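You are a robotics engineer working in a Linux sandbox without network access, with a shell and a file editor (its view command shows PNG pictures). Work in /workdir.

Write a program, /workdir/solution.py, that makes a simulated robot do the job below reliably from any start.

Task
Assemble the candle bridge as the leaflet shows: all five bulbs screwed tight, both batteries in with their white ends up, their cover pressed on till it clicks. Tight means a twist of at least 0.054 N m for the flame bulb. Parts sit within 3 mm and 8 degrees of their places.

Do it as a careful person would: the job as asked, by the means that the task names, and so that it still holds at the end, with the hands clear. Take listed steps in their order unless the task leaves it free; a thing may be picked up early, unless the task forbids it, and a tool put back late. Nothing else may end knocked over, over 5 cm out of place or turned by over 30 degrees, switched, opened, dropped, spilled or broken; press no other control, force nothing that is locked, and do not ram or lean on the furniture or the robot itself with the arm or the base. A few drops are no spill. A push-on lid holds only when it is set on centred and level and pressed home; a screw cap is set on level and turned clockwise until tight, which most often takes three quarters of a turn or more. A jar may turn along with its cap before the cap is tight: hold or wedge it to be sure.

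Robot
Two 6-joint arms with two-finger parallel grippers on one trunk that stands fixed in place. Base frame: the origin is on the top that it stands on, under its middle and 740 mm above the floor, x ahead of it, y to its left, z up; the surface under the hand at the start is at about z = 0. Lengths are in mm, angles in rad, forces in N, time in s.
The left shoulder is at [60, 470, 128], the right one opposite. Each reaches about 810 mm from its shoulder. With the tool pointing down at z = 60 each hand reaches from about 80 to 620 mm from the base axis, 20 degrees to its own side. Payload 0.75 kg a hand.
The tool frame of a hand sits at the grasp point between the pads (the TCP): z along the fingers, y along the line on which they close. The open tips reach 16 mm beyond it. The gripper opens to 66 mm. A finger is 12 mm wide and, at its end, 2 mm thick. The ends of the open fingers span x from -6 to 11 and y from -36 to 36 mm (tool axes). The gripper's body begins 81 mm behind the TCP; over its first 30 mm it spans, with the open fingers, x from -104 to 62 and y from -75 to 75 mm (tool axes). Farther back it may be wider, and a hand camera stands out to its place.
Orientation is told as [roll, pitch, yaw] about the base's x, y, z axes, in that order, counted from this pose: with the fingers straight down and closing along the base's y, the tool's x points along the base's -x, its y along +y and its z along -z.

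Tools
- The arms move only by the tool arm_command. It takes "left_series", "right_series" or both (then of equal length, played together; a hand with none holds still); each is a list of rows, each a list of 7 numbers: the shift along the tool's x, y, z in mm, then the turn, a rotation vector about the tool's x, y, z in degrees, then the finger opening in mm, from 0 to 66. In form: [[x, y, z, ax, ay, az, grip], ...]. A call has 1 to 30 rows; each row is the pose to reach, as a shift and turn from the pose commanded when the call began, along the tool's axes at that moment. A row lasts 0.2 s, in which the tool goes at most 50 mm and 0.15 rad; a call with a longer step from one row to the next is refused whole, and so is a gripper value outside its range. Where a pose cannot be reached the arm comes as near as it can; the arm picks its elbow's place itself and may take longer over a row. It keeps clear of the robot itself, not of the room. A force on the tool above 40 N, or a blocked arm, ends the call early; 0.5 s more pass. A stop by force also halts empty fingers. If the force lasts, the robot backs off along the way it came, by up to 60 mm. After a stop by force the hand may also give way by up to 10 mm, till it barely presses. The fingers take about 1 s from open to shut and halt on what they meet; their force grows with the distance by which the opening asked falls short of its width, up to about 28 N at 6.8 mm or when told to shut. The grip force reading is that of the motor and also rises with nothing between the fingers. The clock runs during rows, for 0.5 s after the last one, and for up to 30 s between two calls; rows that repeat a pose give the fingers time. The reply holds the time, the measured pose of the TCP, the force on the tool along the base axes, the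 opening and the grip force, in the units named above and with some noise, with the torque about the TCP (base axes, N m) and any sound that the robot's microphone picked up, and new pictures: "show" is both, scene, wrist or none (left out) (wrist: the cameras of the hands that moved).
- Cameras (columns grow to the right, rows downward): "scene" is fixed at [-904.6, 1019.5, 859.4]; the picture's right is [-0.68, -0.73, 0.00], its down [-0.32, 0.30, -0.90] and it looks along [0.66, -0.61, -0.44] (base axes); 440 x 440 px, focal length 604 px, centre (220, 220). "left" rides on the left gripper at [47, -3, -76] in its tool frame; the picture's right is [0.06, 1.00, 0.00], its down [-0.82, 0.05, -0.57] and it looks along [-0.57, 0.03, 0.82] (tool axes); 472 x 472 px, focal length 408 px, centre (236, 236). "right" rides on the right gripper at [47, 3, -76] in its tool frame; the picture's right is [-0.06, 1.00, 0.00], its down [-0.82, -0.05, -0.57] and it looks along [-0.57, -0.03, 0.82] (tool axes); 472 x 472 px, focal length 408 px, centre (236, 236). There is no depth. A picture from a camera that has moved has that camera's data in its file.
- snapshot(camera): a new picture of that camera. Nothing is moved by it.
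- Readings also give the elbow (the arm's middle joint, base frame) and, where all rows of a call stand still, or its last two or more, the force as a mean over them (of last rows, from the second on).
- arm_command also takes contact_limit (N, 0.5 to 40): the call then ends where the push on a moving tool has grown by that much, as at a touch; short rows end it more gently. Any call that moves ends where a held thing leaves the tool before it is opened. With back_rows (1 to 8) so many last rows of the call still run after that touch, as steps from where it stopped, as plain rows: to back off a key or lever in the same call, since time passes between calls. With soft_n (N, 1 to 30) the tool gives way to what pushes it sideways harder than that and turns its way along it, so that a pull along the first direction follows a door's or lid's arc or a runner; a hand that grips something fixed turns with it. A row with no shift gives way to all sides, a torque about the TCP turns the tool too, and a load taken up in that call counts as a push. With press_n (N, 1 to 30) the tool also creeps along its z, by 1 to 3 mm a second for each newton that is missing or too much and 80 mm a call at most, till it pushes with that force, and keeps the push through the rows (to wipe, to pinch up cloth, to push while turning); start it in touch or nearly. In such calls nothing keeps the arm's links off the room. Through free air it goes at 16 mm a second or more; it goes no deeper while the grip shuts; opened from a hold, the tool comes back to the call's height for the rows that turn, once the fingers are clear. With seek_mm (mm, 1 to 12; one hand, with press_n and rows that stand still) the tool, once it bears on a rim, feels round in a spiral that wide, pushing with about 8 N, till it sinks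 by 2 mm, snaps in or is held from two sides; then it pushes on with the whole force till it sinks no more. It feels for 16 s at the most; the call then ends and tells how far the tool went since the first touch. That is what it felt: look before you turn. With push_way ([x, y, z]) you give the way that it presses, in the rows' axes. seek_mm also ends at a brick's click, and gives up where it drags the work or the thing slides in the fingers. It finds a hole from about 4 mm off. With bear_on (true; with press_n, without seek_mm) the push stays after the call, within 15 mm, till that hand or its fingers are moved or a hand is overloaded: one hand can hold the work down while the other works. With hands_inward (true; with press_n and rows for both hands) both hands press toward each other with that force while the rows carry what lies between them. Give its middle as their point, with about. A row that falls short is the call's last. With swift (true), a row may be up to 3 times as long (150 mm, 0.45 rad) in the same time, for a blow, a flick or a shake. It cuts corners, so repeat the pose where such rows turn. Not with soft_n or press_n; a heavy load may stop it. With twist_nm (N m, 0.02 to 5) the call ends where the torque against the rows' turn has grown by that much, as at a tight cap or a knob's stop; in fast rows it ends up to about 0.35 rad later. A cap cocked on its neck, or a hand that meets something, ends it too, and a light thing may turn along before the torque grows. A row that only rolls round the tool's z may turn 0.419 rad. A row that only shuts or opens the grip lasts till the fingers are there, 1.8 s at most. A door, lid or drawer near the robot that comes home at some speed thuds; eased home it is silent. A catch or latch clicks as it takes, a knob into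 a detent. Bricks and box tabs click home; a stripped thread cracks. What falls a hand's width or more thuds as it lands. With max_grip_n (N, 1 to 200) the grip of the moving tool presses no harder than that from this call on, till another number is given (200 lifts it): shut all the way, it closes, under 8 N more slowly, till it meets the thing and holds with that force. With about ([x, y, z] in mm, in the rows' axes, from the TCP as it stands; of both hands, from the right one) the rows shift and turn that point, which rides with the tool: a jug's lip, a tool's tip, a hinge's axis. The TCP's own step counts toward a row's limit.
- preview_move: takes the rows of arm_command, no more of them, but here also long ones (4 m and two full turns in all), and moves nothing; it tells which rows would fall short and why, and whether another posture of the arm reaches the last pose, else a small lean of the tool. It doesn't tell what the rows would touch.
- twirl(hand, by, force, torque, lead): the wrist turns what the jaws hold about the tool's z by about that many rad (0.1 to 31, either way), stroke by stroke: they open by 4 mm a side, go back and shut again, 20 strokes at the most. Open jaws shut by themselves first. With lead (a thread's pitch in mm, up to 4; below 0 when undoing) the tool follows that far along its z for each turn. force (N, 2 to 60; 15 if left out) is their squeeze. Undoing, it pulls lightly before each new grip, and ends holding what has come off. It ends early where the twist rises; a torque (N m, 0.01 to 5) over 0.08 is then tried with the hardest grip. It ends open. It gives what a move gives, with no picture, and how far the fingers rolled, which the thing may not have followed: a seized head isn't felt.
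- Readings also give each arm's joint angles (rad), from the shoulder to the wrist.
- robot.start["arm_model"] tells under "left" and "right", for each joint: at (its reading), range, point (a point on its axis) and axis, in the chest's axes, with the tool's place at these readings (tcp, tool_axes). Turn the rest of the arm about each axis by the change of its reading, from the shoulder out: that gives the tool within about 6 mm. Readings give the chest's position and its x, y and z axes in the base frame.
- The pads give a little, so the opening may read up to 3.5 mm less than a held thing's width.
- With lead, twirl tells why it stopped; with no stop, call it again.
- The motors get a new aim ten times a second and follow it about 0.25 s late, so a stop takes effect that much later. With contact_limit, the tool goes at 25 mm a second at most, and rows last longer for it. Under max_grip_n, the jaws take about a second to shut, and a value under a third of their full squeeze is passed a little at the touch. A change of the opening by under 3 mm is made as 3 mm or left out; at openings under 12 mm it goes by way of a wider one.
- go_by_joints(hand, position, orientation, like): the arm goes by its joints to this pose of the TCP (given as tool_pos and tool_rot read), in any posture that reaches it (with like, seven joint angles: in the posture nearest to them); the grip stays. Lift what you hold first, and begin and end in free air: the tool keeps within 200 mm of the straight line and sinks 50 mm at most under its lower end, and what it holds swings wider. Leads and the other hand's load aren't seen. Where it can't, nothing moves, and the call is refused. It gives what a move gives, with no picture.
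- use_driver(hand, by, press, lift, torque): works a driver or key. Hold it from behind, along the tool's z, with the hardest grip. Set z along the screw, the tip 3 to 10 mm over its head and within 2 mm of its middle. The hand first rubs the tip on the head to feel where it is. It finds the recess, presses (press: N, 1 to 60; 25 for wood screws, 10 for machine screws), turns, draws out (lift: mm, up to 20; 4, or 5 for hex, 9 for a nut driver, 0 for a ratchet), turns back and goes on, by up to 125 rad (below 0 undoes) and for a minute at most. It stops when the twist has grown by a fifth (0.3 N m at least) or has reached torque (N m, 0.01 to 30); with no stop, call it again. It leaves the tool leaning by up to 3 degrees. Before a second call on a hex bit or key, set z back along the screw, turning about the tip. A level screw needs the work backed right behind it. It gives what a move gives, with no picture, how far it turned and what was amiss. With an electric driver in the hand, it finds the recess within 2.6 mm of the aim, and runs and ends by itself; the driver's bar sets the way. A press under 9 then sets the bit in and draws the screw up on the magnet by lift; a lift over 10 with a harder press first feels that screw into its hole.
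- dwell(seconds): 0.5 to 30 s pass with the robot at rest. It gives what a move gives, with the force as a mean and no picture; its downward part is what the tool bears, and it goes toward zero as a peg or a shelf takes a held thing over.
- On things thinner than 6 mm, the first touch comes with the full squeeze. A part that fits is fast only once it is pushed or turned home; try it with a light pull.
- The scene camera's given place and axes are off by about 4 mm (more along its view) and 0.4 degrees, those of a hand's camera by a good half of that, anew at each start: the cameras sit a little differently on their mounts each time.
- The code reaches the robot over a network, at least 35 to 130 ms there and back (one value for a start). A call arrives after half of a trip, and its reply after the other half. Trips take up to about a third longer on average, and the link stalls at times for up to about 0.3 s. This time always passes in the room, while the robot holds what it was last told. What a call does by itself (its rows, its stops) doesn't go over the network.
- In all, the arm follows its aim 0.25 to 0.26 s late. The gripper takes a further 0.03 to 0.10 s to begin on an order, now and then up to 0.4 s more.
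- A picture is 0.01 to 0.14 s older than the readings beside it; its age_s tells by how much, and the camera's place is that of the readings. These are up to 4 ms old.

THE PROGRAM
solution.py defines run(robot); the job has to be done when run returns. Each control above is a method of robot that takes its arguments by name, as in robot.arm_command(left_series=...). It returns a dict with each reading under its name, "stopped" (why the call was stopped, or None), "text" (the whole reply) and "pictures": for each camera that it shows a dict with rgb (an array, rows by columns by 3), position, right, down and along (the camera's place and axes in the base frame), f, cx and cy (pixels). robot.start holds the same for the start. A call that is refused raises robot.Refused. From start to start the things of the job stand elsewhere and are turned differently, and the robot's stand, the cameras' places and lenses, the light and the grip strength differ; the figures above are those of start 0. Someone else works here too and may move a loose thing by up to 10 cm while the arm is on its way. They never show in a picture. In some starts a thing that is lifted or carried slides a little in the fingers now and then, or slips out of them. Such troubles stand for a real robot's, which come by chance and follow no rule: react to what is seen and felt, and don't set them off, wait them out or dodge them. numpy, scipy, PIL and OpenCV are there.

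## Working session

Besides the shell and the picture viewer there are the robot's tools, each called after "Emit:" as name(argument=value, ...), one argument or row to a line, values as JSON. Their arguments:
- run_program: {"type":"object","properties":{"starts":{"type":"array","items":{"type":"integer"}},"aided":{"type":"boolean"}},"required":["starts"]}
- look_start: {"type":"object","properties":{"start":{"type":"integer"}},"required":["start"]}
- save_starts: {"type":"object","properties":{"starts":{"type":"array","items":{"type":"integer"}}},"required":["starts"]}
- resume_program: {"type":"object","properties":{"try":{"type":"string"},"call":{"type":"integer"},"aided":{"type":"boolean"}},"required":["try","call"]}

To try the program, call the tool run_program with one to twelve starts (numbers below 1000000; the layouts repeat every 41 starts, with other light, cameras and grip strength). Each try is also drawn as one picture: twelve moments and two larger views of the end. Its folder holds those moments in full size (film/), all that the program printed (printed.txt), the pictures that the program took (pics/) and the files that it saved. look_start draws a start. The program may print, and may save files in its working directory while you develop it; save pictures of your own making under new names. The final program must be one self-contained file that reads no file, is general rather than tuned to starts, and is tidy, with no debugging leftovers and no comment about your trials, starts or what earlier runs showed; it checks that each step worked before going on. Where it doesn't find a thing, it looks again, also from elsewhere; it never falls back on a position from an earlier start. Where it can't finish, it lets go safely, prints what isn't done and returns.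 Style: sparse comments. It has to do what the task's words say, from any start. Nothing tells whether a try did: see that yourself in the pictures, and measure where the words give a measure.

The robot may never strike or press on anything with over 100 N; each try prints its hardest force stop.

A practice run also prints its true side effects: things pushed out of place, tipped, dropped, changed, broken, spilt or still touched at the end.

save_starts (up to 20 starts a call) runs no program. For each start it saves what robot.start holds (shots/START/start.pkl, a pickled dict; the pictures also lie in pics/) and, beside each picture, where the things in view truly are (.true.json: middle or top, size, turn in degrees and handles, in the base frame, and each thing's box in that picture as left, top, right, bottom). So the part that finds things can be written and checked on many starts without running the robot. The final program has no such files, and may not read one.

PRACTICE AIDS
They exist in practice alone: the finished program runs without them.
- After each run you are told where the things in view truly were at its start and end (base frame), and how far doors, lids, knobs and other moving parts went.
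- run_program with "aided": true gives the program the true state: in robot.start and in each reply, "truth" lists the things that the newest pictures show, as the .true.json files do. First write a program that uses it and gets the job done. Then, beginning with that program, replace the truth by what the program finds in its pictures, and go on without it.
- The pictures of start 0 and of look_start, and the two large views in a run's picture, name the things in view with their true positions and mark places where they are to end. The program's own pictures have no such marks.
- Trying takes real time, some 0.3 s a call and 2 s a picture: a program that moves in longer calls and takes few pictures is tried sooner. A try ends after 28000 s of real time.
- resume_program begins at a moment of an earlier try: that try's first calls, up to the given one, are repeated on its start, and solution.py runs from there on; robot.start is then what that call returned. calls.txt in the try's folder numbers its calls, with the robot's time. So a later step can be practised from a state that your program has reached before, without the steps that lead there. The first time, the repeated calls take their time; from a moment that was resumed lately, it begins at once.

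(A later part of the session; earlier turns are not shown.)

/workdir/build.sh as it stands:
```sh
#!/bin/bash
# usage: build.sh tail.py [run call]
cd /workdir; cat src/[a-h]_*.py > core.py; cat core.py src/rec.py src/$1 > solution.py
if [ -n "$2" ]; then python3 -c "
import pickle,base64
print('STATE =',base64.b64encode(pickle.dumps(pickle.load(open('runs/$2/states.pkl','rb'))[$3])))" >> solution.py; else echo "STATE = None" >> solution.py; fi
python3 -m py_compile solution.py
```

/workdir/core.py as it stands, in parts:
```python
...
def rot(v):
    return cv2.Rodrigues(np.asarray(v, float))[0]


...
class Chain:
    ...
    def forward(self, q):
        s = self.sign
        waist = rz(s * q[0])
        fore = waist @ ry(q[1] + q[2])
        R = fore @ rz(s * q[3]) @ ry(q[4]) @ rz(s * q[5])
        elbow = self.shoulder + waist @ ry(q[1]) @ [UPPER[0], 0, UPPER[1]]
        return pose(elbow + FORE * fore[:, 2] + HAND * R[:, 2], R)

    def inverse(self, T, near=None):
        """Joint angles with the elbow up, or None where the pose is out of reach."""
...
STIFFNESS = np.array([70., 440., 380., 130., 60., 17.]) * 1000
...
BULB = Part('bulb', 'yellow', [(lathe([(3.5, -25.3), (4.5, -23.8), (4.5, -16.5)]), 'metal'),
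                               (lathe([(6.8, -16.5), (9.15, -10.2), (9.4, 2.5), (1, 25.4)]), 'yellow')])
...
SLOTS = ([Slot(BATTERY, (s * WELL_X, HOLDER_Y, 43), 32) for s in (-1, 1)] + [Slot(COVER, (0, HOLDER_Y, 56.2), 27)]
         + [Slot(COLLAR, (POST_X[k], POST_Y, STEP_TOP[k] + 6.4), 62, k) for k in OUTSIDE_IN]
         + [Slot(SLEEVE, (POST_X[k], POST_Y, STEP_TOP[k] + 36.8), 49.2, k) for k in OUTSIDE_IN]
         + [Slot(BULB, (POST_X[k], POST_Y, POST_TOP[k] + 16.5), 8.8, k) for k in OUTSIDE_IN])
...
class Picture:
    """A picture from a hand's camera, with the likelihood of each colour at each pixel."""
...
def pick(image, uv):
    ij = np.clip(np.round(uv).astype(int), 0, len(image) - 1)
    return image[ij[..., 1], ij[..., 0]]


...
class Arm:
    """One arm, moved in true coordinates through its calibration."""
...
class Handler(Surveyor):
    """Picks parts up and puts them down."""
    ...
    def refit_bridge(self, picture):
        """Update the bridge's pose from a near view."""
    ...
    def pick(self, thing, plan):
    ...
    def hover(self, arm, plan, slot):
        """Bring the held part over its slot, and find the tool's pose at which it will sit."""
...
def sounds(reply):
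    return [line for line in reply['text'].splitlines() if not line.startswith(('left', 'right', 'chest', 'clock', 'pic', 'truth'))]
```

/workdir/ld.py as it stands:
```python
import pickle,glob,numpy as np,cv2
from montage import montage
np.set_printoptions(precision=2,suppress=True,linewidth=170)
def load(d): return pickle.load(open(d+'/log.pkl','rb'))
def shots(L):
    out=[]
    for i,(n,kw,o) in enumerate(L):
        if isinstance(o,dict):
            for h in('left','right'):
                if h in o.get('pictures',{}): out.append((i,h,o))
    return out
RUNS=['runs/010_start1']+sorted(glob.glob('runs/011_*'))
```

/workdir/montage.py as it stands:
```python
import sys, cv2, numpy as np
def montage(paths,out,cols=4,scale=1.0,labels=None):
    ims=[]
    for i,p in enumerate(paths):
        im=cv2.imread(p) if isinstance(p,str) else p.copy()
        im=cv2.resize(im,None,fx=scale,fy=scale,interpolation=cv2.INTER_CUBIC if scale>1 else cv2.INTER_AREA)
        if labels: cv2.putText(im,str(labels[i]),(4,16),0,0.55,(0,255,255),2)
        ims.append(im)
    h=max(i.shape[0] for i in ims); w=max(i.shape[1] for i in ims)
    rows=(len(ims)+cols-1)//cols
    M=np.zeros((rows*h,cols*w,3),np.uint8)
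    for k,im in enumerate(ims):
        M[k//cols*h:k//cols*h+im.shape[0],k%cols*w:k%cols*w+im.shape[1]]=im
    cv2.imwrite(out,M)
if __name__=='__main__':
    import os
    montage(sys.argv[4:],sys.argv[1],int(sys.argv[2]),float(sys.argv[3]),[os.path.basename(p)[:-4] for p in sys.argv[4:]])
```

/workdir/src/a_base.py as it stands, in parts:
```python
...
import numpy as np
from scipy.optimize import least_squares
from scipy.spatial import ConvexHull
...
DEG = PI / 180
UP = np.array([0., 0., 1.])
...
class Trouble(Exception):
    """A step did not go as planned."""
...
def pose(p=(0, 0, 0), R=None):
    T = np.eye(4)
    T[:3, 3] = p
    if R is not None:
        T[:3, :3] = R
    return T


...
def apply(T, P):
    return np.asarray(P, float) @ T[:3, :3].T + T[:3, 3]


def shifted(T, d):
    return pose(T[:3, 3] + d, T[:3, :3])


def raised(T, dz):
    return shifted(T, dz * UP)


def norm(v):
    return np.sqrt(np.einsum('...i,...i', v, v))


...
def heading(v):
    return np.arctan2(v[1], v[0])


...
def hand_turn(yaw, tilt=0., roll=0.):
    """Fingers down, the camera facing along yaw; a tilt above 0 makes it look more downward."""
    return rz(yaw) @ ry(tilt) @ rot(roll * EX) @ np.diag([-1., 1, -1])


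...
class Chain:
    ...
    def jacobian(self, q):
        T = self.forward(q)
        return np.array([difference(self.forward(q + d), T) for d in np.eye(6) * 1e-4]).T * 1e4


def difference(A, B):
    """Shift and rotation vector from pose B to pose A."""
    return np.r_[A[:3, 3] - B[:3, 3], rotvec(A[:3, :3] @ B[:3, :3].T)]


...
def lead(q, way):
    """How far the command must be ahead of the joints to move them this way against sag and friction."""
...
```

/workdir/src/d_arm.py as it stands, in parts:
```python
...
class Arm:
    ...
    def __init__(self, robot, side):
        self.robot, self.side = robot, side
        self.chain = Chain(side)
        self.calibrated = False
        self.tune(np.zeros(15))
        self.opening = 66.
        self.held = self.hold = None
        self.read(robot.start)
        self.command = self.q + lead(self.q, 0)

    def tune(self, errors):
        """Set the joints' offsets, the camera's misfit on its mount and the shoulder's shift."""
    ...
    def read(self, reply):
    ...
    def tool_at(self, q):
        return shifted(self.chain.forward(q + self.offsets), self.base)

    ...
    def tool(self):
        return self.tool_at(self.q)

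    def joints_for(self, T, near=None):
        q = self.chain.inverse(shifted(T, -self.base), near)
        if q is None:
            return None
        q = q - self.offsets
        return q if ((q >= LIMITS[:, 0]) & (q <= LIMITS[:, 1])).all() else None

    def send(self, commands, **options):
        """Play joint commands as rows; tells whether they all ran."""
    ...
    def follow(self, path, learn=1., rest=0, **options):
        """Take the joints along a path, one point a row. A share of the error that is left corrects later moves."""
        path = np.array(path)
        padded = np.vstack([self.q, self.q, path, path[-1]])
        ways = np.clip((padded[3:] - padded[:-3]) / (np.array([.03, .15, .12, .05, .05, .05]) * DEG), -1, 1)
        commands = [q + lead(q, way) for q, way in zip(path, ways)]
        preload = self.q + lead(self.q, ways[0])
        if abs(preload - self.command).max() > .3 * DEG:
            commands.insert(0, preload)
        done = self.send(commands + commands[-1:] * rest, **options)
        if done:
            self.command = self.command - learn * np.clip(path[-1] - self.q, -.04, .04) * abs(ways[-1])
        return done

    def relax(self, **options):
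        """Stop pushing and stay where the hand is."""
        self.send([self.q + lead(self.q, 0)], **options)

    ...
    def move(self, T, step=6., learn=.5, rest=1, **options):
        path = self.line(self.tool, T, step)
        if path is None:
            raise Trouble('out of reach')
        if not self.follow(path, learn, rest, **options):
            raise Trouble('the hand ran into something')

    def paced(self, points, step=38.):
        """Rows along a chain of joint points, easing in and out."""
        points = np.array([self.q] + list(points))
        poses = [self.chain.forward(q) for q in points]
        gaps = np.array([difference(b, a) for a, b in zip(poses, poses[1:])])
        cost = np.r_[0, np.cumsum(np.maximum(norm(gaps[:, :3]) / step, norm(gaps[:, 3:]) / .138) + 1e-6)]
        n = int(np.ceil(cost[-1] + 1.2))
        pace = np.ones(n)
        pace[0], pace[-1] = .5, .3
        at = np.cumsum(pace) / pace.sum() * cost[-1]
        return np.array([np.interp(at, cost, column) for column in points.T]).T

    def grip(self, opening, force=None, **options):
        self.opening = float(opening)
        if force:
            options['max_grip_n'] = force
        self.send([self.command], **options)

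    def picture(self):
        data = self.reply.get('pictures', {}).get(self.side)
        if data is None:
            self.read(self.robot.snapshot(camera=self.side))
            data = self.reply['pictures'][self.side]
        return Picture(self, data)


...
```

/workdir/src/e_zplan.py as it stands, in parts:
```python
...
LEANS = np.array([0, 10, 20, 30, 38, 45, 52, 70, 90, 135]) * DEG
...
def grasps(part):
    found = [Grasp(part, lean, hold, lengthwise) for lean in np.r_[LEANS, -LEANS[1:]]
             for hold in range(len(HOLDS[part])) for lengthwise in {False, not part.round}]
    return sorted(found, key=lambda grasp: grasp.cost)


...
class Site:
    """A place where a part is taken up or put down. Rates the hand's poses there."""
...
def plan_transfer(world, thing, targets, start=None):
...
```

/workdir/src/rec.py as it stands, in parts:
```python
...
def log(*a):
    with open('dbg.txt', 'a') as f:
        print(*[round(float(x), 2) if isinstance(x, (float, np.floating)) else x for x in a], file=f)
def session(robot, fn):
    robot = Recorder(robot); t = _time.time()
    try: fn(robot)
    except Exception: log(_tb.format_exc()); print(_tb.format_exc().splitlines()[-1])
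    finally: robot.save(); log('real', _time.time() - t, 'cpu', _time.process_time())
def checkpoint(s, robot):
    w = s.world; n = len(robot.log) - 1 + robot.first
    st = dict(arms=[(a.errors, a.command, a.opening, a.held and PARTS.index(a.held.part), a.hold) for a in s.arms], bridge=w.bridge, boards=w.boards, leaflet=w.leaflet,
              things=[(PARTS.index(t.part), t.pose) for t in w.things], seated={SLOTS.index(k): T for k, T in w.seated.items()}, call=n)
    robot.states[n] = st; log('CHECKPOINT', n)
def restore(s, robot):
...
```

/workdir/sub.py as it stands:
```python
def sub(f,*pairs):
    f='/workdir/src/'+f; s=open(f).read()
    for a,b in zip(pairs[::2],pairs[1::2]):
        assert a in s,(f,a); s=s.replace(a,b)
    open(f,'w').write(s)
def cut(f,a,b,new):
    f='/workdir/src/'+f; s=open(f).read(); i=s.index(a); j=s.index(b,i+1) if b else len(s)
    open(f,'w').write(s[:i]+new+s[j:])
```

View /workdir/start0/pics/000_scene.png

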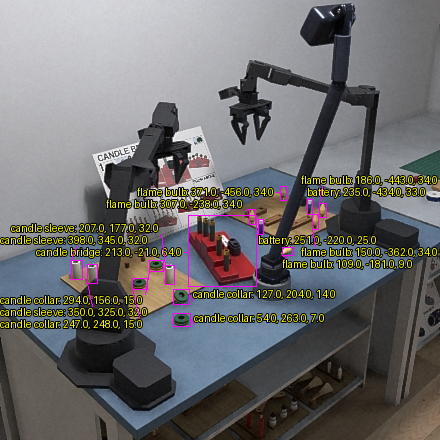

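```bash
cd /workdir; ls runs | tail -12; python3 -c "
import pickle
print(pickle.load(open('runs/018_start4/states.pkl','rb')).keys())"; tail -30 runs/018_start4/dbg.txt | cut -c1-400
cat > src/x_screw.py <<'E'
def run(robot): session(robot, job)
def tr(arm):
    return [{k:v for k,v in t.items() if k not in ('box',)} for t in arm.reply.get('truth', []) if (t['name'] == 'flame bulb' and t['centre'][2] > 80) or t['name']=='candle bridge']
def job(robot):
    s = Handler(robot); w = s.world
    restore(s, robot)
    arm = s.arms[1]; slot = SLOTS[13]
    arm.relax(); arm.grip(28); arm.held = None; arm.move(raised(arm.tool, 45), 6, show='wrist'); log(tr(arm))
    w.seated[slot] = raised(slot.pose, 4.5)
    s.refit_bridge(arm.picture())
    def place(z, roll):
        p = apply(w.bridge, w.seated[slot][:3, 3]) + UP * z
        q = arm.joints_for(pose(p, hand_turn(heading(p - arm.chain.shoulder))))
        q[5] = roll
        return q
    arm.opening = 34.
    arm.follow(arm.paced([place(45, -2.6)]), rest=1)
    for z in (20, 5, -8.4):
        arm.move(arm.tool_at(place(z, -2.6)), 4)
    checkpoint(s, robot)
    turned = 0
    for stroke in range(6):
        s.refit_bridge(arm.picture()); log(tr(arm))
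        T = arm.tool_at(place(-8.4 - min(turned, 18) * .22, -2.6))
        log('off', difference(arm.tool, T))
        if norm(difference(arm.tool, T)[:2]) > .8 or abs(difference(arm.tool, T)[2]) > 2:
            arm.move(T, 2); log('off', difference(arm.tool, T))
        arm.grip(0, 8); log('grip', arm.width, arm.reply['right_finger_force'])
        q0 = arm.q.copy()
        for part in range(4):
            c = arm.command
            ok = arm.send([c + [0, 0, 0, 0, 0, .26 * (k + 1)] for k in range(5)], twist_nm=.07)
            log('turn', arm.q[5] - q0[5] + turned, 'lag', (arm.command[5] - arm.q[5]) / DEG, difference(arm.tool, T)[:3], arm.reply['right_ft_torque'], arm.force, arm.width, *sounds(arm.reply))
            if not ok: break
        turned += arm.q[5] - q0[5]
        arm.grip(34)
        q = arm.q.copy(); q[5] = -2.6
        c = arm.command.copy(); n = int((c[5] + 2.6) / .4) + 1
        arm.send([np.r_[c[:5], v] for v in np.linspace(c[5], -2.6, n + 1)[1:]], show='wrist')
E
./build.sh x_screw.py 018_start4 140
```

```text
011_start8
013_start13
014_start1
014_start20
014_start4
014_start6
014_start7
014_start9
015_start4
016_start4
017_start4
018_start4
dict_keys([40, 58, 74, 96, 113, 128, 140])
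turn 4.8 z -3.0 lag 0.35 0.09 17.9
turn 5.2 z -3.0 lag 0.55 0.12 18.2
turn 5.6 z -2.8 lag 0.44 0.11 18.2
turn 6.0 z -2.8 lag 0.54 0.02 17.9
turn 6.4 z -3.7 lag 0.42 0.03 17.9
turn 6.8 z -4.1 lag 0.45 0.03 17.9
[{'name': 'flame bulb', 'centre': [356.0, -29.0, 112.0], 'size': [19.0, 19.0, 51.0], 'yaw': -169.0, 'tilt': 0, 'foot_top_z': [87.0, 138.0]}]
turn 7.2 z -7.3 lag 0.34 0.1 17.6
turn 7.6 z -7.9 lag 0.48 0.12 17.4
turn 8.0 z -8.5 lag 0.56 0.07 17.4
turn 8.4 z -9.2 lag 0.62 0.12 17.1
turn 8.8 z -8.7 lag 0.51 0.15 17.4
turn 9.2 z -9.0 lag 0.71 0.13 17.4
turn 9.6 z -9.2 lag 0.65 0.16 17.4
turn 10.0 z -9.2 lag 0.65 0.09 17.4
turn 10.4 z -9.9 lag 0.67 0.09 17.1
turn 10.8 z -10.5 lag 0.68 0.11 17.1
[{'name': 'flame bulb', 'centre': [357.0, -30.0, 111.0], 'size': [19.0, 19.0, 51.0], 'yaw': -36.0, 'tilt': 0, 'foot_top_z': [85.0, 136.0]}]
turn 11.2 z -12.6 lag 0.32 0.05 0.0
turn 11.6 z -13.8 lag 0.38 0.17 0.0
turn 12.0 z -14.2 lag 0.80 0.16 0.0
turn 12.4 z -14.4 lag 0.57 0.12 0.0
turn 12.8 z -14.5 lag 1.05 0.2 0.0
turn 13.2 z -15.9 lag 0.40 0.02 0.0
turn 13.6 z -17.1 lag 0.22 0.0 0.0
turn 14.0 z -18.5 lag 0.56 0.12 0.0
turn 14.4 z -18.6 lag 0.25 0.0 0.0
turn 14.8 z -18.7 lag 0.39 0.02 0.0
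[{'name': 'flame bulb', 'centre': [365.0, -13.0, 111.0], 'size': [19.0, 19.0, 51.0], 'yaw': -84.0, 'tilt': 0, 'foot_top_z': [85.0, 136.0]}]
real 298.82 cpu 67.78
```

```bash
cd /workdir; sed -i 's/for z in (20, 5, -8.4)/for z in (25, 12, 5)/; s/place(-8.4 - min/place(5 - min/' src/x_screw.py; ./build.sh x_screw.py 018_start4 140
```

```text
(no output)
```

Emit:
resume_program(
  try="018_start4",
  call=140,
  aided=true,
)

```text
start 4: the program ran to its end; ended at 373 s after 8 calls; force stops 0; side effects: none; picture: runs/019_start4/film.png
truly, at the start (base frame, mm): candle bridge middle [334.0, 12.0, 64.0], turned 165.0 degrees; candle sleeve middle [469.0, 336.0, 32.0], turned 21.0 degrees; candle collar middle [268.0, 207.0, 15.0], turned -12.0 degrees; candle sleeve middle [349.0, 466.0, 11.0], turned -2.0 degrees; candle collar middle [217.0, 277.0, 11.0], turned -14.0 degrees; candle sleeve middle [415.0, 417.0, 32.0], turned 44.0 degrees; candle collar middle [527.0, 340.0, 15.0], turned 127.0 degrees; candle sleeve middle [402.0, 369.0, 32.0], turned -124.0 degrees; candle collar middle [354.0, 223.0, 15.0], turned -167.0 degrees; candle sleeve middle [499.0, 277.0, 32.0], turned -63.0 degrees; battery middle [500.0, -371.0, 33.0], turned 151.0 degrees; battery middle [403.0, -201.0, 33.0], turned -114.0 degrees; flame bulb middle [202.0, -253.0, 26.0], turned -26.0 degrees; flame bulb middle [242.0, -221.0, 34.0], turned 58.0 degrees; flame bulb middle [222.0, -372.0, 26.0], turned -157.0 degrees; flame bulb middle [383.0, -376.0, 34.0], turned 77.0 degrees
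truly, at the end (base frame, mm): candle bridge middle [239.0, -22.0, 64.0], turned -165.0 degrees; candle sleeve middle [469.0, 336.0, 32.0], turned 21.0 degrees; candle collar middle [268.0, 207.0, 15.0], turned -12.0 degrees; candle sleeve middle [349.0, 466.0, 11.0], turned -2.0 degrees; candle collar middle [217.0, 277.0, 11.0], turned -14.0 degrees; candle sleeve middle [415.0, 417.0, 32.0], turned 44.0 degrees; candle collar middle [527.0, 340.0, 15.0], turned 127.0 degrees; candle sleeve middle [402.0, 369.0, 32.0], turned -124.0 degrees; candle collar middle [355.0, -23.0, 37.0], turned -71.0 degrees; candle sleeve middle [356.0, -23.0, 67.0], turned -93.0 degrees; flame bulb middle [202.0, -253.0, 26.0], turned -26.0 degrees; flame bulb middle [242.0, -221.0, 34.0], turned 58.0 degrees; flame bulb middle [222.0, -372.0, 26.0], turned -157.0 degrees; flame bulb middle [523.0, 153.0, 10.0], turned 128.0 degrees; flame bulb middle [341.0, -438.0, 34.0], turned 92.0 degrees; battery cover middle [230.0, 13.0, 56.0], turned 15.0 degrees
KeyError: 'right_joint angles'
```

```bash
cd /workdir; cat runs/019_start4/dbg.txt | cut -c1-600; cat runs/019_start4/calls.txt | tail -14 | cut -c1-250; ls runs/019_start4/pics | tail; python3 -c "
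from ld import *
L=load('runs/019_start4')
for n,k,o in L: print(n, o['text'][:600].replace('\n',' | ') if isinstance(o,dict) else o, list(o.keys()) if n=='snapshot' else '')
" | cut -c1-900 | tail -4
```

```text
[{'name': 'candle bridge', 'centre': [239.0, -22.0, 64.0], 'size': [280.0, 120.0, 128.0], 'yaw': -165.0, 'tilt': 0, 'foot_top_z': [0.0, 128.0]}]
    bridge 0.70 212 [-0.12 -0.12  0.24  0.06  0.05  0.03]
CHECKPOINT 147
Traceback (most recent call last):
  File "solution.py", line 1442, in session
    try: fn(robot)
         ~~^^^^^^^
  File "solution.py", line 1480, in job
    s.refit_bridge(arm.picture()); log(tr(arm))
                   ~~~~~~~~~~~^^
  File "solution.py", line 714, in picture
    self.read(self.robot.snapshot(camera=self.side))
    ~~~~~~~~~^^^^^^^^^^^^^^^^^^^^^^^^^^^^^^^^^^^^^^^
  File "solution.py", line 593, in read
    q = np.delete(np.array(reply[self.side + '_joint angles'], float), 2)
                           ~~~~~^^^^^^^^^^^^^^^^^^^^^^^^^^^^^
KeyError: 'right_joint angles'

real 10.05 cpu 1.71
135 344.8 s arm_command
136 346.7 s arm_command
137 351.9 s arm_command
138 353.1 s arm_command
139 355.5 s arm_command
140 357.3 s arm_command
141 358.4 s arm_command
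142 359.8 s arm_command
143 362.4 s arm_command
144 367.7 s arm_command
145 369.8 s arm_command
146 371.8 s arm_command
147 373.1 s arm_command
148 373.2 s snapshot
177_right.json
177_right.png
182_right.json
182_right.png
arm_command clock: 369.8 | left_tool_pos: [270.0, 376.2, 228.8] | left_tool_rot: [0.042, -0.038, -0.026] | left_force: [2.6, -1.8, 0.2] | left_ft_torque: [0.05, -0.05, -0.02] | left_grip_width: 28.0 | left_finger_force: 0.1 | left_joint angles: [0.468, -0.438, 0.0, 1.998, -0.054, 1.566, 0.44] | left_elbow: [-5.9, 503.1, 424.9] | right_tool_pos: [356.1, -30.5, 144.3] | right_tool_rot: [-0.029, -0.043, -2.714] | right_force: [7.2, 10.6, 0.5] | right_ft_torque: [0.18, 0.0, -0.04] | right_grip_width: 33.6 | right_finger_force: 0.1 | right_joint angles: [0.96, 0.681, 0.0, 0.824, 0.047, 1.658, -2.606] | right_elbow: [195.0, -278.1, 324.0] | rig 
arm_command clock: 371.8 | left_tool_pos: [269.9, 376.2, 228.9] | left_tool_rot: [0.042, -0.038, -0.026] | left_force: [2.2, -0.8, 0.6] | left_ft_torque: [0.02, -0.03, -0.04] | left_grip_width: 28.0 | left_finger_force: 0.0 | left_joint angles: [0.468, -0.438, 0.0, 1.998, -0.054, 1.566, 0.44] | left_elbow: [-5.9, 503.1, 424.9] | right_tool_pos: [356.3, -30.6, 125.7] | right_tool_rot: [-0.021, -0.051, -2.721] | right_force: [4.6, 5.4, 5.0] | right_ft_torque: [-0.27, 0.18, 0.01] | right_grip_width: 33.6 | right_finger_force: 0.2 | right_joint angles: [0.962, 0.688, 0.0, 0.873, 0.044, 1.613, -2.601] | right_elbow: [195.0, -276.0, 322.1] | ri 
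arm_command clock: 373.1 | left_tool_pos: [269.9, 376.2, 228.9] | left_tool_rot: [0.042, -0.038, -0.026] | left_force: [2.4, -1.3, -0.2] | left_ft_torque: [0.03, -0.02, -0.01] | left_grip_width: 28.0 | left_finger_force: 0.0 | left_joint angles: [0.466, -0.44, 0.0, 1.998, -0.054, 1.566, 0.44] | left_elbow: [-5.9, 503.1, 424.9] | right_tool_pos: [356.0, -30.3, 120.5] | right_tool_rot: [-0.026, -0.051, -2.723] | right_force: [17.2, 24.9, 4.3] | right_ft_torque: [-0.31, 0.21, 0.01] | right_grip_width: 33.6 | right_finger_force: 0.1 | right_joint angles: [0.96, 0.682, 0.0, 0.899, 0.047, 1.588, -2.601] | right_elbow: [194.8, -277.1, 323.0] | r 
snapshot taken ['stopped', 'text', 'taken', 'truth', 'pictures']
```

View /workdir/runs/019_start4/film.png

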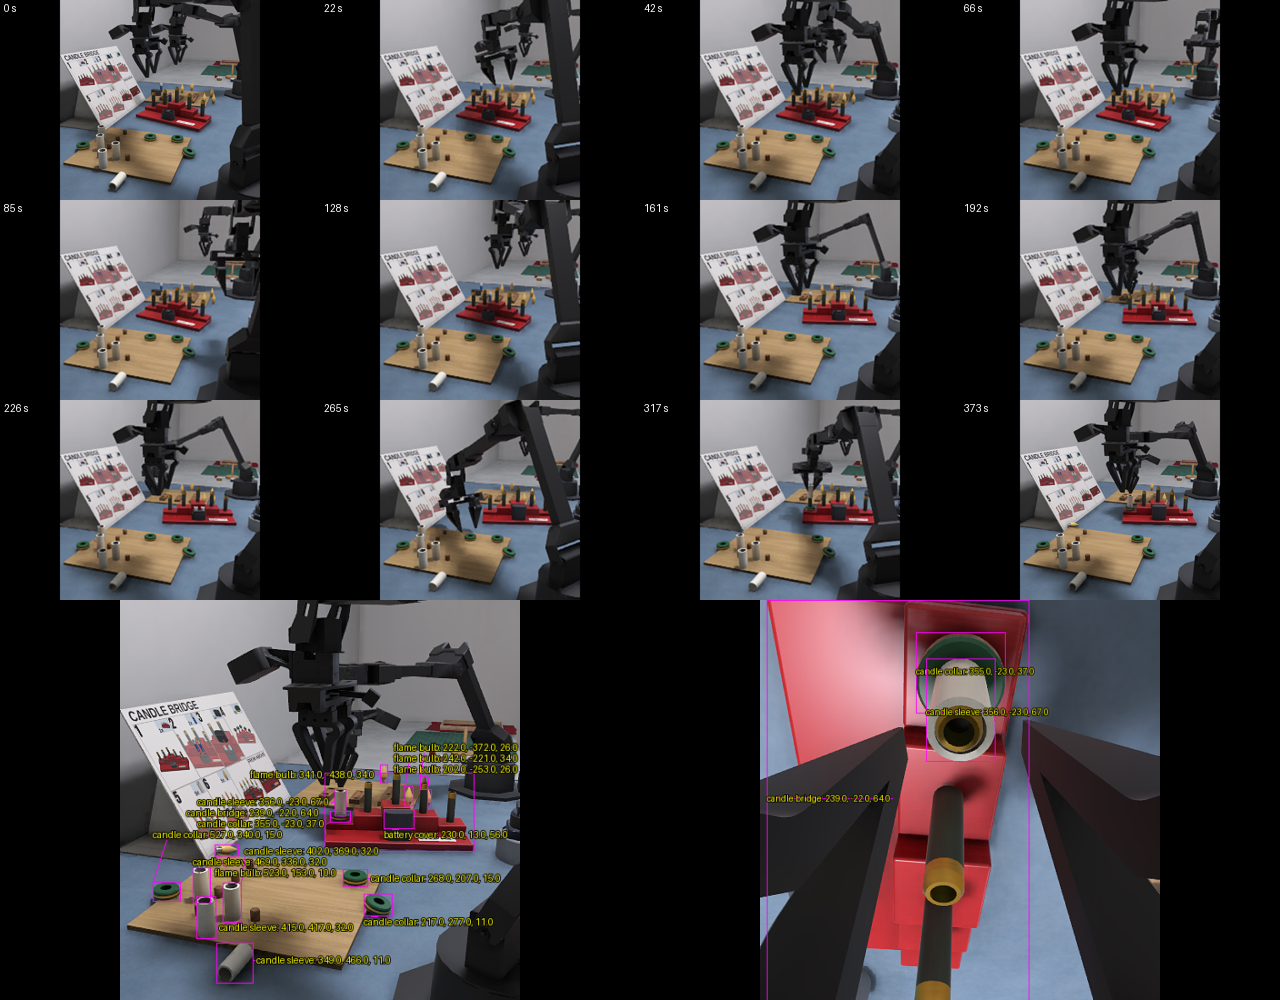

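```bash
cd /workdir; python3 -c "
from ld import *
L=load('runs/019_start4')
for n,k,o in L:
    print(n, [l for l in o['text'].splitlines() if not l.startswith(('left','chest','truth','right_el'))], [t for t in o.get('truth',[]) if t['name']=='flame bulb' and t['centre'][1]>-100])
" | cut -c1-700; grep -n "down\|load\|bridge\|pick" runs/018_start4/dbg.txt | tail -9
```

```text
start ['clock: 357.3', 'right_tool_pos: [357.6, -28.0, 125.8]', 'right_tool_rot: [0.044, -0.166, 1.028]', 'right_force: [9.7, 13.1, 10.5]', 'right_ft_torque: [-0.27, 0.29, 0.03]', 'right_grip_width: 17.6', 'right_finger_force: 15.0', 'right_joint angles: [0.958, 0.527, 0.0, 1.159, 0.058, 1.293, -0.086]', "right joints allow a turn about the tool's z of: [3.142, -2.967]"] [{'name': 'flame bulb', 'centre': [356.0, -22.0, 117.0], 'size': [19.0, 19.0, 51.0], 'yaw': -130.0, 'tilt': 7, 'foot_top_z': [90.0, 143.0]}]
arm_command ['clock: 358.4', 'right_tool_pos: [357.4, -27.4, 125.5]', 'right_tool_rot: [0.045, -0.169, 1.028]', 'right_force: [-3.4, -2.7, -3.8]', 'right_ft_torque: [0.33, -0.35, -0.02]', 'right_grip_width: 17.6', 'right_finger_force: 14.4', 'right_joint angles: [0.958, 0.527, 0.0, 1.161, 0.058, 1.29, -0.086]', "right joints allow a turn about the tool's z of: [3.142, -2.967]"] [{'name': 'flame bulb', 'centre': [356.0, -22.0, 117.0], 'size': [19.0, 19.0, 51.0], 'yaw': -130.0, 'tilt': 7, 'foot_top_z': [90.0, 143.0]}]
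arm_command ['clock: 359.8', 'right_tool_pos: [357.1, -27.4, 125.6]', 'right_tool_rot: [0.046, -0.167, 1.026]', 'right_force: [1.4, 1.8, -0.1]', 'right_mean force: [0.17, 0.41, -0.09]', 'right_ft_torque: [-0.06, -0.09, 0.02]', 'right_grip_width: 27.7', 'right_finger_force: 0.0', 'right_joint angles: [0.958, 0.527, 0.0, 1.159, 0.059, 1.292, -0.086]', "right joints allow a turn about the tool's z of: [3.142, -2.967]"] [{'name': 'flame bulb', 'centre': [491.0, 180.0, 18.0], 'size': [19.0, 19.0, 51.0], 'yaw': 155.0, 'tilt': 93, 'foot_top_z': [4.0, 31.0]}]
arm_command ['clock: 362.4', 'right_tool_pos: [355.9, -28.0, 167.4]', 'right_tool_rot: [0.049, -0.164, 1.033]', 'right_force: [-7.5, -9.6, -7.9]', 'right_ft_torque: [0.22, -0.31, 0.0]', 'right_grip_width: 27.7', 'right_finger_force: 0.1', 'right_joint angles: [0.958, 0.518, 0.0, 1.037, 0.063, 1.429, -0.084]', "right joints allow a turn about the tool's z of: [3.142, -2.967]"] [{'name': 'flame bulb', 'centre': [523.0, 153.0, 10.0], 'size': [19.0, 19.0, 51.0], 'yaw': 128.0, 'tilt': 106, 'foot_top_z': [-10.0, 29.0]}]
arm_command ['clock: 367.7', 'right_tool_pos: [356.1, -30.4, 161.2]', 'right_tool_rot: [-0.024, -0.049, -2.719]', 'right_force: [-16.5, -23.5, -8.5]', 'right_ft_torque: [0.29, -0.21, -0.08]', 'right_grip_width: 33.6', 'right_finger_force: 0.0', 'right_joint angles: [0.96, 0.698, 0.0, 0.735, 0.047, 1.737, -2.597]', "right joints allow a turn about the tool's z of: [5.585, -0.349]"] [{'name': 'flame bulb', 'centre': [523.0, 153.0, 10.0], 'size': [19.0, 19.0, 51.0], 'yaw': 128.0, 'tilt': 106, 'foot_top_z': [-10.0, 29.0]}]
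arm_command ['clock: 369.8', 'right_tool_pos: [356.1, -30.5, 144.3]', 'right_tool_rot: [-0.029, -0.043, -2.714]', 'right_force: [7.2, 10.6, 0.5]', 'right_ft_torque: [0.18, 0.0, -0.04]', 'right_grip_width: 33.6', 'right_finger_force: 0.1', 'right_joint angles: [0.96, 0.681, 0.0, 0.824, 0.047, 1.658, -2.606]', "right joints allow a turn about the tool's z of: [5.585, -0.349]"] [{'name': 'flame bulb', 'centre': [523.0, 153.0, 10.0], 'size': [19.0, 19.0, 51.0], 'yaw': 128.0, 'tilt': 106, 'foot_top_z': [-10.0, 29.0]}]
arm_command ['clock: 371.8', 'right_tool_pos: [356.3, -30.6, 125.7]', 'right_tool_rot: [-0.021, -0.051, -2.721]', 'right_force: [4.6, 5.4, 5.0]', 'right_ft_torque: [-0.27, 0.18, 0.01]', 'right_grip_width: 33.6', 'right_finger_force: 0.2', 'right_joint angles: [0.962, 0.688, 0.0, 0.873, 0.044, 1.613, -2.601]', "right joints allow a turn about the tool's z of: [5.585, -0.349]"] [{'name': 'flame bulb', 'centre': [523.0, 153.0, 10.0], 'size': [19.0, 19.0, 51.0], 'yaw': 128.0, 'tilt': 106, 'foot_top_z': [-10.0, 29.0]}]
arm_command ['clock: 373.1', 'right_tool_pos: [356.0, -30.3, 120.5]', 'right_tool_rot: [-0.026, -0.051, -2.723]', 'right_force: [17.2, 24.9, 4.3]', 'right_ft_torque: [-0.31, 0.21, 0.01]', 'right_grip_width: 33.6', 'right_finger_force: 0.1', 'right_joint angles: [0.96, 0.682, 0.0, 0.899, 0.047, 1.588, -2.601]', "right joints allow a turn about the tool's z of: [5.585, -0.349]"] [{'name': 'flame bulb', 'centre': [523.0, 153.0, 10.0], 'size': [19.0, 19.0, 51.0], 'yaw': 128.0, 'tilt': 106, 'foot_top_z': [-10.0, 29.0]}]
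snapshot ['taken'] [{'name': 'flame bulb', 'centre': [523.0, 153.0, 10.0], 'size': [19.0, 19.0, 51.0], 'yaw': 128.0, 'tilt': 106, 'foot_top_z': [-10.0, 29.0]}]
62:    down 55.2 [-1.52  1.29 -2.66  0.41  0.3  -0.26] [  4.  -10.2   3. ]
63:    down 43.2 [-0.39  1.2  -1.63  0.13  0.26  0.12] [ 2.4 -5.7  5.5]
64:    down 21.6 [-0.13  0.77  0.62  0.13  0.14 -0.06] [ 2.8 -5.2  7.4]
65:    down -3 [ 0.34  0.39  3.11 -0.24 -0.13 -0.02] [ 5.  -7.3 10.1]
67:  pick bulb right [ 385.25 -377.1    33.6 ] lean -10 cost 2.75 score 0.72 [ 0.5   0.24 -1.29  0.2   0.02 -1.67]
70:    load 0.84 86 [ 0.65 -0.06 -0.73 -0.06  0.22  0.06]
71:    bridge 0.79 213 [ 0.42 -2.03 -0.15  0.05  0.05  0.18]
72:    down 14.8 [-1.18 -1.57 -4.74 -0.57  0.5   0.03] [12.6 18.3  3.2]
73:    down 2.8 [ 0.16  0.39  4.73  0.56 -0.32  0.06] [ 9.1 13.1 11.2]
```

```bash
cd /workdir; python3 - <<'E'
from sub import *
sub('a_base.py','from scipy.optimize import least_squares','from scipy.optimize import least_squares, lsq_linear')
sub('d_arm.py',
"""        self.command = self.q + lead(self.q, 0)

    def tune""","""        self.command, self.ways = self.q + lead(self.q, 0), np.zeros(6)

    def tune""",
"""        done = self.send(commands + commands[-1:] * rest, **options)
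""","""        for way in ways:
            self.ways = np.where(abs(way) == 1, way, self.ways)
        done = self.send(commands + commands[-1:] * rest, **options)
""",
"""    def paced(self""","""    def nudge(self, T, tip, step=2., learn=.7, **options):
        \"\"\"A short move that is exact at this point of the tool: the heavy joints never turn back, the wrist makes up for them.\"\"\"
        J = self.chain.jacobian(self.q + self.offsets)
        J[:3] += np.cross(J[3:].T, self.tool[:3, :3] @ tip).T
        error = difference(T @ pose(tip), self.tool @ pose(tip))
        weight, heavy = np.array([10, 10, 2, 60, 60, 60]), self.ways * [1, 1, 1, 0, 0, 0]
        change = lsq_linear(np.vstack([J * weight[:, None], np.diag([60, 60, 10, 1, 1, 1])]), np.r_[error * weight, np.zeros(6)],
                            (np.where(heavy > 0, 0, -np.inf), np.where(heavy < 0, 0, np.inf)), 'bvls').x
        moving = abs(change) > .02 * DEG
        self.ways = np.where(moving, np.sign(change), self.ways)
        n, goal = int(norm(error[:3]) / step) + 1, self.q + change
        commands = [q + lead(q, self.ways * moving) for q in self.q + np.r_[1:n + 1, n][:, None] / n * change]
        if not self.send(commands, **options):
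            raise Trouble('the hand ran into something')
        self.command = self.command - learn * np.clip(goal - self.q, -.04, .04) * moving
        return difference(self.tool @ pose(tip), T @ pose(tip))

    def paced(self""",
"""        data = self.reply.get('pictures', {}).get(self.side)
        if data is None:
            self.read(self.robot.snapshot(camera=self.side))
            data = self.reply['pictures'][self.side]
        return Picture(self, data)""","""        if self.side not in self.reply.get('pictures', {}):
            self.send([self.command], show='wrist')
        return Picture(self, self.reply['pictures'][self.side])""")
sub('e_zplan.py',"for lean in np.r_[LEANS, -LEANS[1:]]","for lean in (np.r_[LEANS, -LEANS[1:]] if part is not BULB else [0])")
E
cat > src/x_screw.py <<'E'
def run(robot): session(robot, job)
def tr(arm):
    return [(t['centre'],t['yaw'],t['tilt']) for t in arm.reply.get('truth', []) if (t['name'] == 'flame bulb' and t['centre'][2] > 80) or t['name']=='candle bridge']
D6=np.array([1,1,1,57.3,57.3,57.3])
def job(robot):
    s = Handler(robot); w = s.world
    restore(s, robot); slot = SLOTS[13]
    targets = [Site(w, a, w.bridge @ slot.pose, None, slot.entry + 10) for a in s.arms]
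    plan, thing = min(((plan_transfer(w, t, targets), t) for t in w.things if t.part is slot.part), key=lambda p: p[0].cost)
    s.pick(thing, plan); arm = plan.arm
    T = s.hover(arm, plan, slot)
    checkpoint(s, robot)
    tip = apply(arm.hold, (0, 0, -BULB.half))
    rng = np.random.default_rng(0)
    for k in range(10):
        d = np.r_[rng.normal(size=2) * 1.5, 10]
        arm.move(raised(T, 60), 10); arm.move(raised(T, slot.entry + 24), 8, 1)
        log('hover', difference(arm.tool, raised(T, slot.entry + 24)) * D6, arm.ways)
        for z in (8, 4, 4, 4, -4):
            q = arm.q.copy()
            log('   ', z, arm.nudge(raised(shifted(T, d), slot.entry + z), tip) * D6, (arm.q - q) / DEG, arm.ways)
E
./build.sh x_screw.py 018_start4 128
```

```text
(no output)
```

Emit:
resume_program(
  try="018_start4",
  call=128,
  aided=true,
)

```text
start 4: the program ran to its end; ended at 447 s after 79 calls; force stops 0; side effects: cb bulb3 is still touched; picture: runs/020_start4/film.png
truly, at the start (base frame, mm): candle bridge middle [334.0, 12.0, 64.0], turned 165.0 degrees; candle sleeve middle [469.0, 336.0, 32.0], turned 21.0 degrees; candle collar middle [268.0, 207.0, 15.0], turned -12.0 degrees; candle sleeve middle [349.0, 466.0, 11.0], turned -2.0 degrees; candle collar middle [217.0, 277.0, 11.0], turned -14.0 degrees; candle sleeve middle [415.0, 417.0, 32.0], turned 44.0 degrees; candle collar middle [527.0, 340.0, 15.0], turned 127.0 degrees; candle sleeve middle [402.0, 369.0, 32.0], turned -124.0 degrees; candle collar middle [354.0, 223.0, 15.0], turned -167.0 degrees; candle sleeve middle [499.0, 277.0, 32.0], turned -63.0 degrees; battery middle [500.0, -371.0, 33.0], turned 151.0 degrees; battery middle [403.0, -201.0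, 33.0], turned -114.0 degrees; flame bulb middle [202.0, -253.0, 26.0], turned -26.0 degrees; flame bulb middle [242.0, -221.0, 34.0], turned 58.0 degrees; flame bulb middle [222.0, -372.0, 26.0], turned -157.0 degrees; flame bulb middle [383.0, -376.0, 34.0], turned 77.0 degrees
truly, at the end (base frame, mm): candle bridge middle [239.0, -22.0, 64.0], turned -165.0 degrees; candle sleeve middle [469.0, 336.0, 32.0], turned 21.0 degrees; candle collar middle [268.0, 207.0, 15.0], turned -12.0 degrees; candle sleeve middle [349.0, 466.0, 11.0], turned -2.0 degrees; candle collar middle [217.0, 277.0, 11.0], turned -14.0 degrees; candle sleeve middle [415.0, 417.0, 32.0], turned 44.0 degrees; candle collar middle [527.0, 340.0, 15.0], turned 127.0 degrees; candle sleeve middle [402.0, 369.0, 32.0], turned -124.0 degrees; candle collar middle [355.0, -23.0, 37.0], turned -71.0 degrees; candle sleeve middle [356.0, -23.0, 67.0], turned -93.0 degrees; flame bulb middle [202.0, -253.0, 26.0], turned -26.0 degrees; flame bulb middle [242.0, -221.0, 34.0], turned 58.0 degrees; flame bulb middle [222.0, -372.0, 26.0], turned -157.0 degrees; flame bulb middle [357.0, -21.0, 123.0], turned 110.0 degrees; flame bulb middle [341.0, -438.0, 34.0], turned 92.0 degrees; battery cover middle [230.0, 13.0, 56.0], turned 15.0 degrees
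```

```bash
cd /workdir; cat runs/020_start4/dbg.txt | cut -c1-200
```

```text
  pick bulb right [ 385.25 -377.1    33.6 ] lean 0 cost 3.23 score 0.94 [ 0.11 -0.27  0.63  0.08  0.01 -1.28]
    at [-0.1   0.07  0.13  0.12 -0.02  0.15]
    grip 17.6 14.6 None
    load 0.80 68 [ 0.24 -0.05  0.42 -0.28 -0.4  -0.01]
    bridge 0.69 224 [ 0.67 -2.06 -0.07  0.17  0.03  0.52]
CHECKPOINT 137
hover [-0.77  0.12 -3.04 -0.39  0.2   0.14] [ 1. -1.  1.  1. -1.  1.]
    8 [-0.   -0.04  2.72 -0.37 -0.05 -0.13] [-0.02 -0.06  0.16 -0.19 -0.25  0.23] [ 1. -1.  1. -1. -1.  1.]
    4 [-0.39 -0.32 -0.11 -0.2  -0.15 -0.07] [ 0.02 -0.56  2.31  0.   -1.95 -0.03] [ 1. -1.  1. -1. -1. -1.]
    4 [ 0.38  0.56  1.42  0.03 -0.36 -0.07] [ 0.    0.   -0.3  -0.05 -0.01 -0.  ] [ 1. -1.  1. -1. -1. -1.]
    4 [ 0.74  0.83  1.26  0.11 -0.41 -0.13] [-0.02  0.01  0.01  0.01 -0.12  0.04] [ 1. -1.  1. -1. -1. -1.]
    -4 [ 0.12 -0.35  0.69 -0.2  -0.11  0.28] [-0.05 -0.    1.65  0.07 -1.22 -0.44] [ 1. -1.  1.  1. -1. -1.]
hover [ 0.2  -0.74 -1.94 -0.21  0.04  0.11] [ 1. -1.  1. -1. -1. -1.]
    8 [-0.16 -0.33  3.53 -0.04 -0.12 -0.11] [ 0.   -0.02  0.13 -0.04 -0.35  0.22] [ 1. -1.  1. -1. -1.  1.]
    4 [ 0.22  0.43 -1.21 -0.02 -0.19 -0.11] [ 0.03 -0.01  1.68 -0.04 -1.74  0.03] [ 1. -1.  1. -1. -1. -1.]
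    4 [-0.24 -0.47  0.18 -0.17 -0.06  0.21] [-0.02 -0.04 -0.19  0.03  0.43 -0.34] [ 1. -1.  1. -1.  1. -1.]
    4 [ 0.46  0.68  0.05  0.1  -0.28 -0.17] [ 0.02 -0.01  0.04 -0.03 -0.37  0.4 ] [ 1. -1.  1. -1. -1.  1.]
    -4 [ 0.56  0.41  0.76  0.02 -0.23  0.09] [-0.02 -0.05  1.48 -0.01 -1.34 -0.27] [ 1. -1.  1. -1. -1. -1.]
hover [-0.13 -0.01 -0.91 -0.2   0.21 -0.17] [ 1. -1.  1.  1. -1. -1.]
    8 [ 0.74 -0.9   0.01 -0.09  0.13  0.13] [-0.03 -0.37  1.63 -0.01 -1.41 -0.33] [ 1. -1.  1. -1. -1. -1.]
    4 [-0.08  0.31  0.22  0.08  0.03  0.23] [ 0.14 -0.16  1.01  0.01 -1.05  0.05] [ 1. -1.  1. -1. -1.  1.]
    4 [-0.52  0.01 -1.3  -0.07  0.06 -0.03] [ 0.04 -0.01  0.3  -0.05 -0.16  0.3 ] [ 1. -1.  1. -1. -1.  1.]
    4 [ 0.18 -0.38 -0.97 -0.13 -0.11 -0.04] [-0.01 -0.03 -0.01 -0.17 -0.01 -0.01] [ 1. -1.  1. -1. -1. -1.]
    -4 [ 0.45  0.63  0.46  0.14 -0.14 -0.07] [-0.02 -0.07  1.38  0.12 -1.55  0.02] [ 1. -1.  1.  1. -1. -1.]
hover [-0.17  0.55  0.45  0.26  0.03  0.04] [ 1. -1.  1.  1. -1. -1.]
    8 [-1.71  0.08  3.24  0.38 -0.1   0.08] [ 0.03 -0.01  0.63 -0.05 -0.78 -0.01] [ 1. -1.  1. -1. -1. -1.]
    4 [ 0.19 -0.36  1.53  0.2  -0.48  0.06] [-0.02  0.    1.09 -0.41 -1.16 -0.03] [ 1. -1.  1. -1. -1.  1.]
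    4 [ 0.29 -0.16  1.4   0.25 -0.5   0.06] [ 0.    0.01  0.02  0.   -0.07  0.  ] [ 1. -1.  1.  1. -1.  1.]
    4 [ 0.01  0.13 -0.32  0.25 -0.51  0.09] [ 0.04 -0.01  0.35 -0.   -0.34  0.01] [ 1. -1.  1.  1. -1.  1.]
    -4 [ 0.27  0.2  -0.35  0.24 -0.5   0.07] [-0.02 -0.04  1.62 -0.   -1.57  0.02] [ 1. -1.  1.  1. -1.  1.]
hover [ 0.09 -0.1  -1.82 -0.09  0.01 -0.04] [-1. -1.  1.  1. -1. -1.]
    8 [-0.81  0.09 -0.1  -0.18  0.3  -0.07] [-0.01 -0.6   1.9   0.2  -1.06  0.04] [-1. -1.  1.  1. -1. -1.]
    4 [ 0.25  0.11  2.61 -0.14 -0.01 -0.06] [ 0.01 -0.1   0.42 -0.23 -0.53 -0.02] [-1. -1.  1. -1. -1. -1.]
    4 [-0.57  0.22 -0.66 -0.16  0.18  0.25] [ 0.02 -0.02  0.66  0.14 -0.52 -0.28] [-1. -1.  1.  1. -1. -1.]
    4 [ 0.04 -0.39 -0.71 -0.27  0.01 -0.04] [-0.   -0.06  0.11 -0.2  -0.06  0.28] [-1. -1.  1. -1. -1.  1.]
    -4 [-0.02  0.09  1.23 -0.11  0.14 -0.03] [-0.05 -0.03  1.21  0.19 -1.24 -0.04] [-1. -1.  1.  1. -1. -1.]
hover [-0.12 -0.24 -1.   -0.07  0.13  0.06] [-1. -1.  1.  1. -1. -1.]
    8 [-0.26 -0.29  2.2   0.03  0.3   0.05] [ 0.   -0.24  0.97  0.21 -0.72  0.03] [-1. -1.  1.  1. -1.  1.]
    4 [0.35 0.66 2.95 0.26 0.11 0.03] [ 0.02 -0.1   0.79 -0.04 -1.    0.04] [-1. -1.  1.  1. -1.  1.]
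    4 [-0.32 -0.24 -3.62 -0.01  0.39  0.06] [-0.03  0.01  1.24  0.08 -0.87 -0.06] [-1. -1.  1.  1. -1.  1.]
    4 [ 0.71  0.41  0.35  0.47 -0.16 -0.29] [ 0.03 -0.47  0.08 -0.19 -0.31  0.37] [-1. -1.  1. -1. -1.  1.]
    -4 [-0.38 -0.57 -1.75  0.17  0.14  0.06] [ 0.   -0.03  1.99  0.08 -1.54 -0.35] [-1. -1.  1.  1. -1. -1.]
hover [-0.82 -0.48 -0.36 -0.11  0.18  0.07] [-1. -1.  1. -1. -1. -1.]
    8 [ 0.96  0.06  0.15 -0.13  0.63  0.1 ] [ 0.   -0.02  1.09  0.36 -0.8   0.  ] [-1. -1.  1.  1. -1.  1.]
    4 [-0.53  0.55 -0.16 -0.02  0.97 -0.27] [ 0.01 -0.1   1.    0.35 -0.8   0.4 ] [-1. -1.  1.  1. -1.  1.]
    4 [-0.54  0.49 -0.24  0.13  0.87  0.14] [-0.   -0.25  0.46 -0.   -0.39 -0.41] [-1. -1.  1. -1. -1. -1.]
    4 [ 0.12 -0.09  0.05  0.01  0.66  0.11] [ 0.01 -0.05  0.04 -0.25 -0.    0.02] [-1. -1.  1. -1. -1.  1.]
    -4 [ 0.39  0.42  0.2   0.26  0.5  -0.22] [ 0.   -0.28  2.    0.01 -2.02  0.32] [-1. -1.  1.  1. -1.  1.]
hover [-0.68  0.44 -0.72 -0.16  0.19  0.01] [-1. -1.  1.  1. -1. -1.]
    8 [ 0.33  0.28 -0.43 -0.15  0.19  0.1 ] [-0.   -0.63  2.23 -0.   -1.61 -0.09] [-1. -1.  1.  1. -1. -1.]
    4 [-0.75  0.02  1.31 -0.04  0.35  0.12] [-0.   -0.3   0.97  0.2  -0.67 -0.01] [-1. -1.  1.  1. -1.  1.]
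    4 [-0.02 -0.66  0.51 -0.2   0.15  0.09] [ 0.   -0.04  0.22 -0.26 -0.16  0.02] [-1. -1.  1. -1. -1.  1.]
    4 [ 0.28 -0.39 -1.34  0.    0.04 -0.24] [-0.02 -0.2   0.71  0.02 -0.74  0.32] [-1. -1.  1.  1. -1.  1.]
    -4 [ 0.35  0.25  0.98  0.08 -0.03  0.09] [ 0.04 -0.01  1.1  -0.02 -1.19 -0.29] [-1. -1.  1.  1. -1. -1.]
hover [-0.27  0.07 -0.88  0.03  0.1   0.13] [-1. -1.  1.  1. -1. -1.]
    8 [-0.85  0.12 -0.19 -0.01  0.4  -0.08] [-0.   -0.25  1.47  0.23 -1.02  0.22] [-1. -1.  1.  1. -1.  1.]
    4 [ 0.25 -0.1   2.22 -0.04  0.12 -0.07] [-0.   -0.06  0.41 -0.26 -0.48 -0.02] [-1. -1.  1. -1. -1. -1.]
    4 [ 0.34  0.01  2.05  0.02  0.07 -0.07] [-0.   -0.06  0.14  0.   -0.16 -0.  ] [-1. -1.  1.  1. -1. -1.]
    4 [-0.37 -0.16 -1.05 -0.13  0.17 -0.03] [ 0.06  0.01  0.58 -0.   -0.4   0.02] [-1. -1.  1.  1. -1. -1.]
    -4 [ 0.12  0.39  1.13  0.04  0.05 -0.  ] [-0.01 -0.11  1.31 -0.   -1.41 -0.04] [-1. -1.  1. -1. -1. -1.]
hover [ 0.37  0.19 -1.76 -0.13  0.04  0.04] [-1. -1.  1. -1. -1.  1.]
    8 [-0.68 -0.81 -2.95 -0.1   0.15  0.06] [ 0.03 -0.04  1.45  0.11 -1.38  0.02] [-1. -1.  1.  1. -1.  1.]
    4 [-0.34 -0.27  1.    0.03  0.07  0.03] [-0.    0.01 -0.01  0.01 -0.15  0.02] [-1. -1.  1. -1. -1.  1.]
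    4 [-0.23 -0.31  1.08  0.04  0.07  0.02] [-0.01 -0.   -0.01  0.01  0.   -0.01] [-1. -1.  1. -1. -1.  1.]
    4 [-0.09 -0.09  1.09  0.13  0.05  0.02] [-0.01 -0.03  0.06  0.03 -0.11 -0.01] [-1. -1.  1. -1. -1.  1.]
    -4 [ 0.12  0.3  -0.03  0.14  0.04  0.04] [ 0.01 -0.02  1.77 -0.   -1.77 -0.01] [-1. -1.  1. -1. -1.  1.]
real 72.19 cpu 3.47
```

```bash
cd /workdir; cat > lag3.py <<'E'
from ld import *
import core, sys
from core import *
L=load('runs/020_start4')
class R: start=L[0][2]
arm=Arm(R,'right')
st=pickle.load(open('runs/018_start4/states.pkl','rb'))[128]
c=st['arms'][1][1].copy(); C=arm.chain.forward(c); q0=arm.q.copy()
for i,(n,kw,o) in enumerate(L[1:],1):
    rows=kw['right_series']; r=np.array(rows[-1]); C=C@pose(r[:3],rot(r[3:6]*DEG)); c1=arm.chain.inverse(C,c); arm.read(o)
    J=arm.chain.jacobian(arm.q); tq=J.T@np.r_[o['right_force'],np.array(o['right_ft_torque'])*1000]
    if 22<i<62: print(i,len(rows),' | '.join('%5.2f %5.2f %5.2f %5.2f'%((c1-c)[j]/DEG,(arm.q-q0)[j]/DEG,(c1-arm.q)[j]/DEG,-tq[j]/STIFFNESS[j]/DEG) for j in (0,1,2,4,5)))
    c,q0=c1,arm.q.copy()
E
python3 lag3.py
```

```text
Traceback (most recent call last):
  File "/workdir/lag3.py", line 10, in <module>
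    rows=kw['right_series']; r=np.array(rows[-1]); C=C@pose(r[:3],rot(r[3:6]*DEG)); c1=arm.chain.inverse(C,c); arm.read(o)
         ~~^^^^^^^^^^^^^^^^
KeyError: 'right_series'
```

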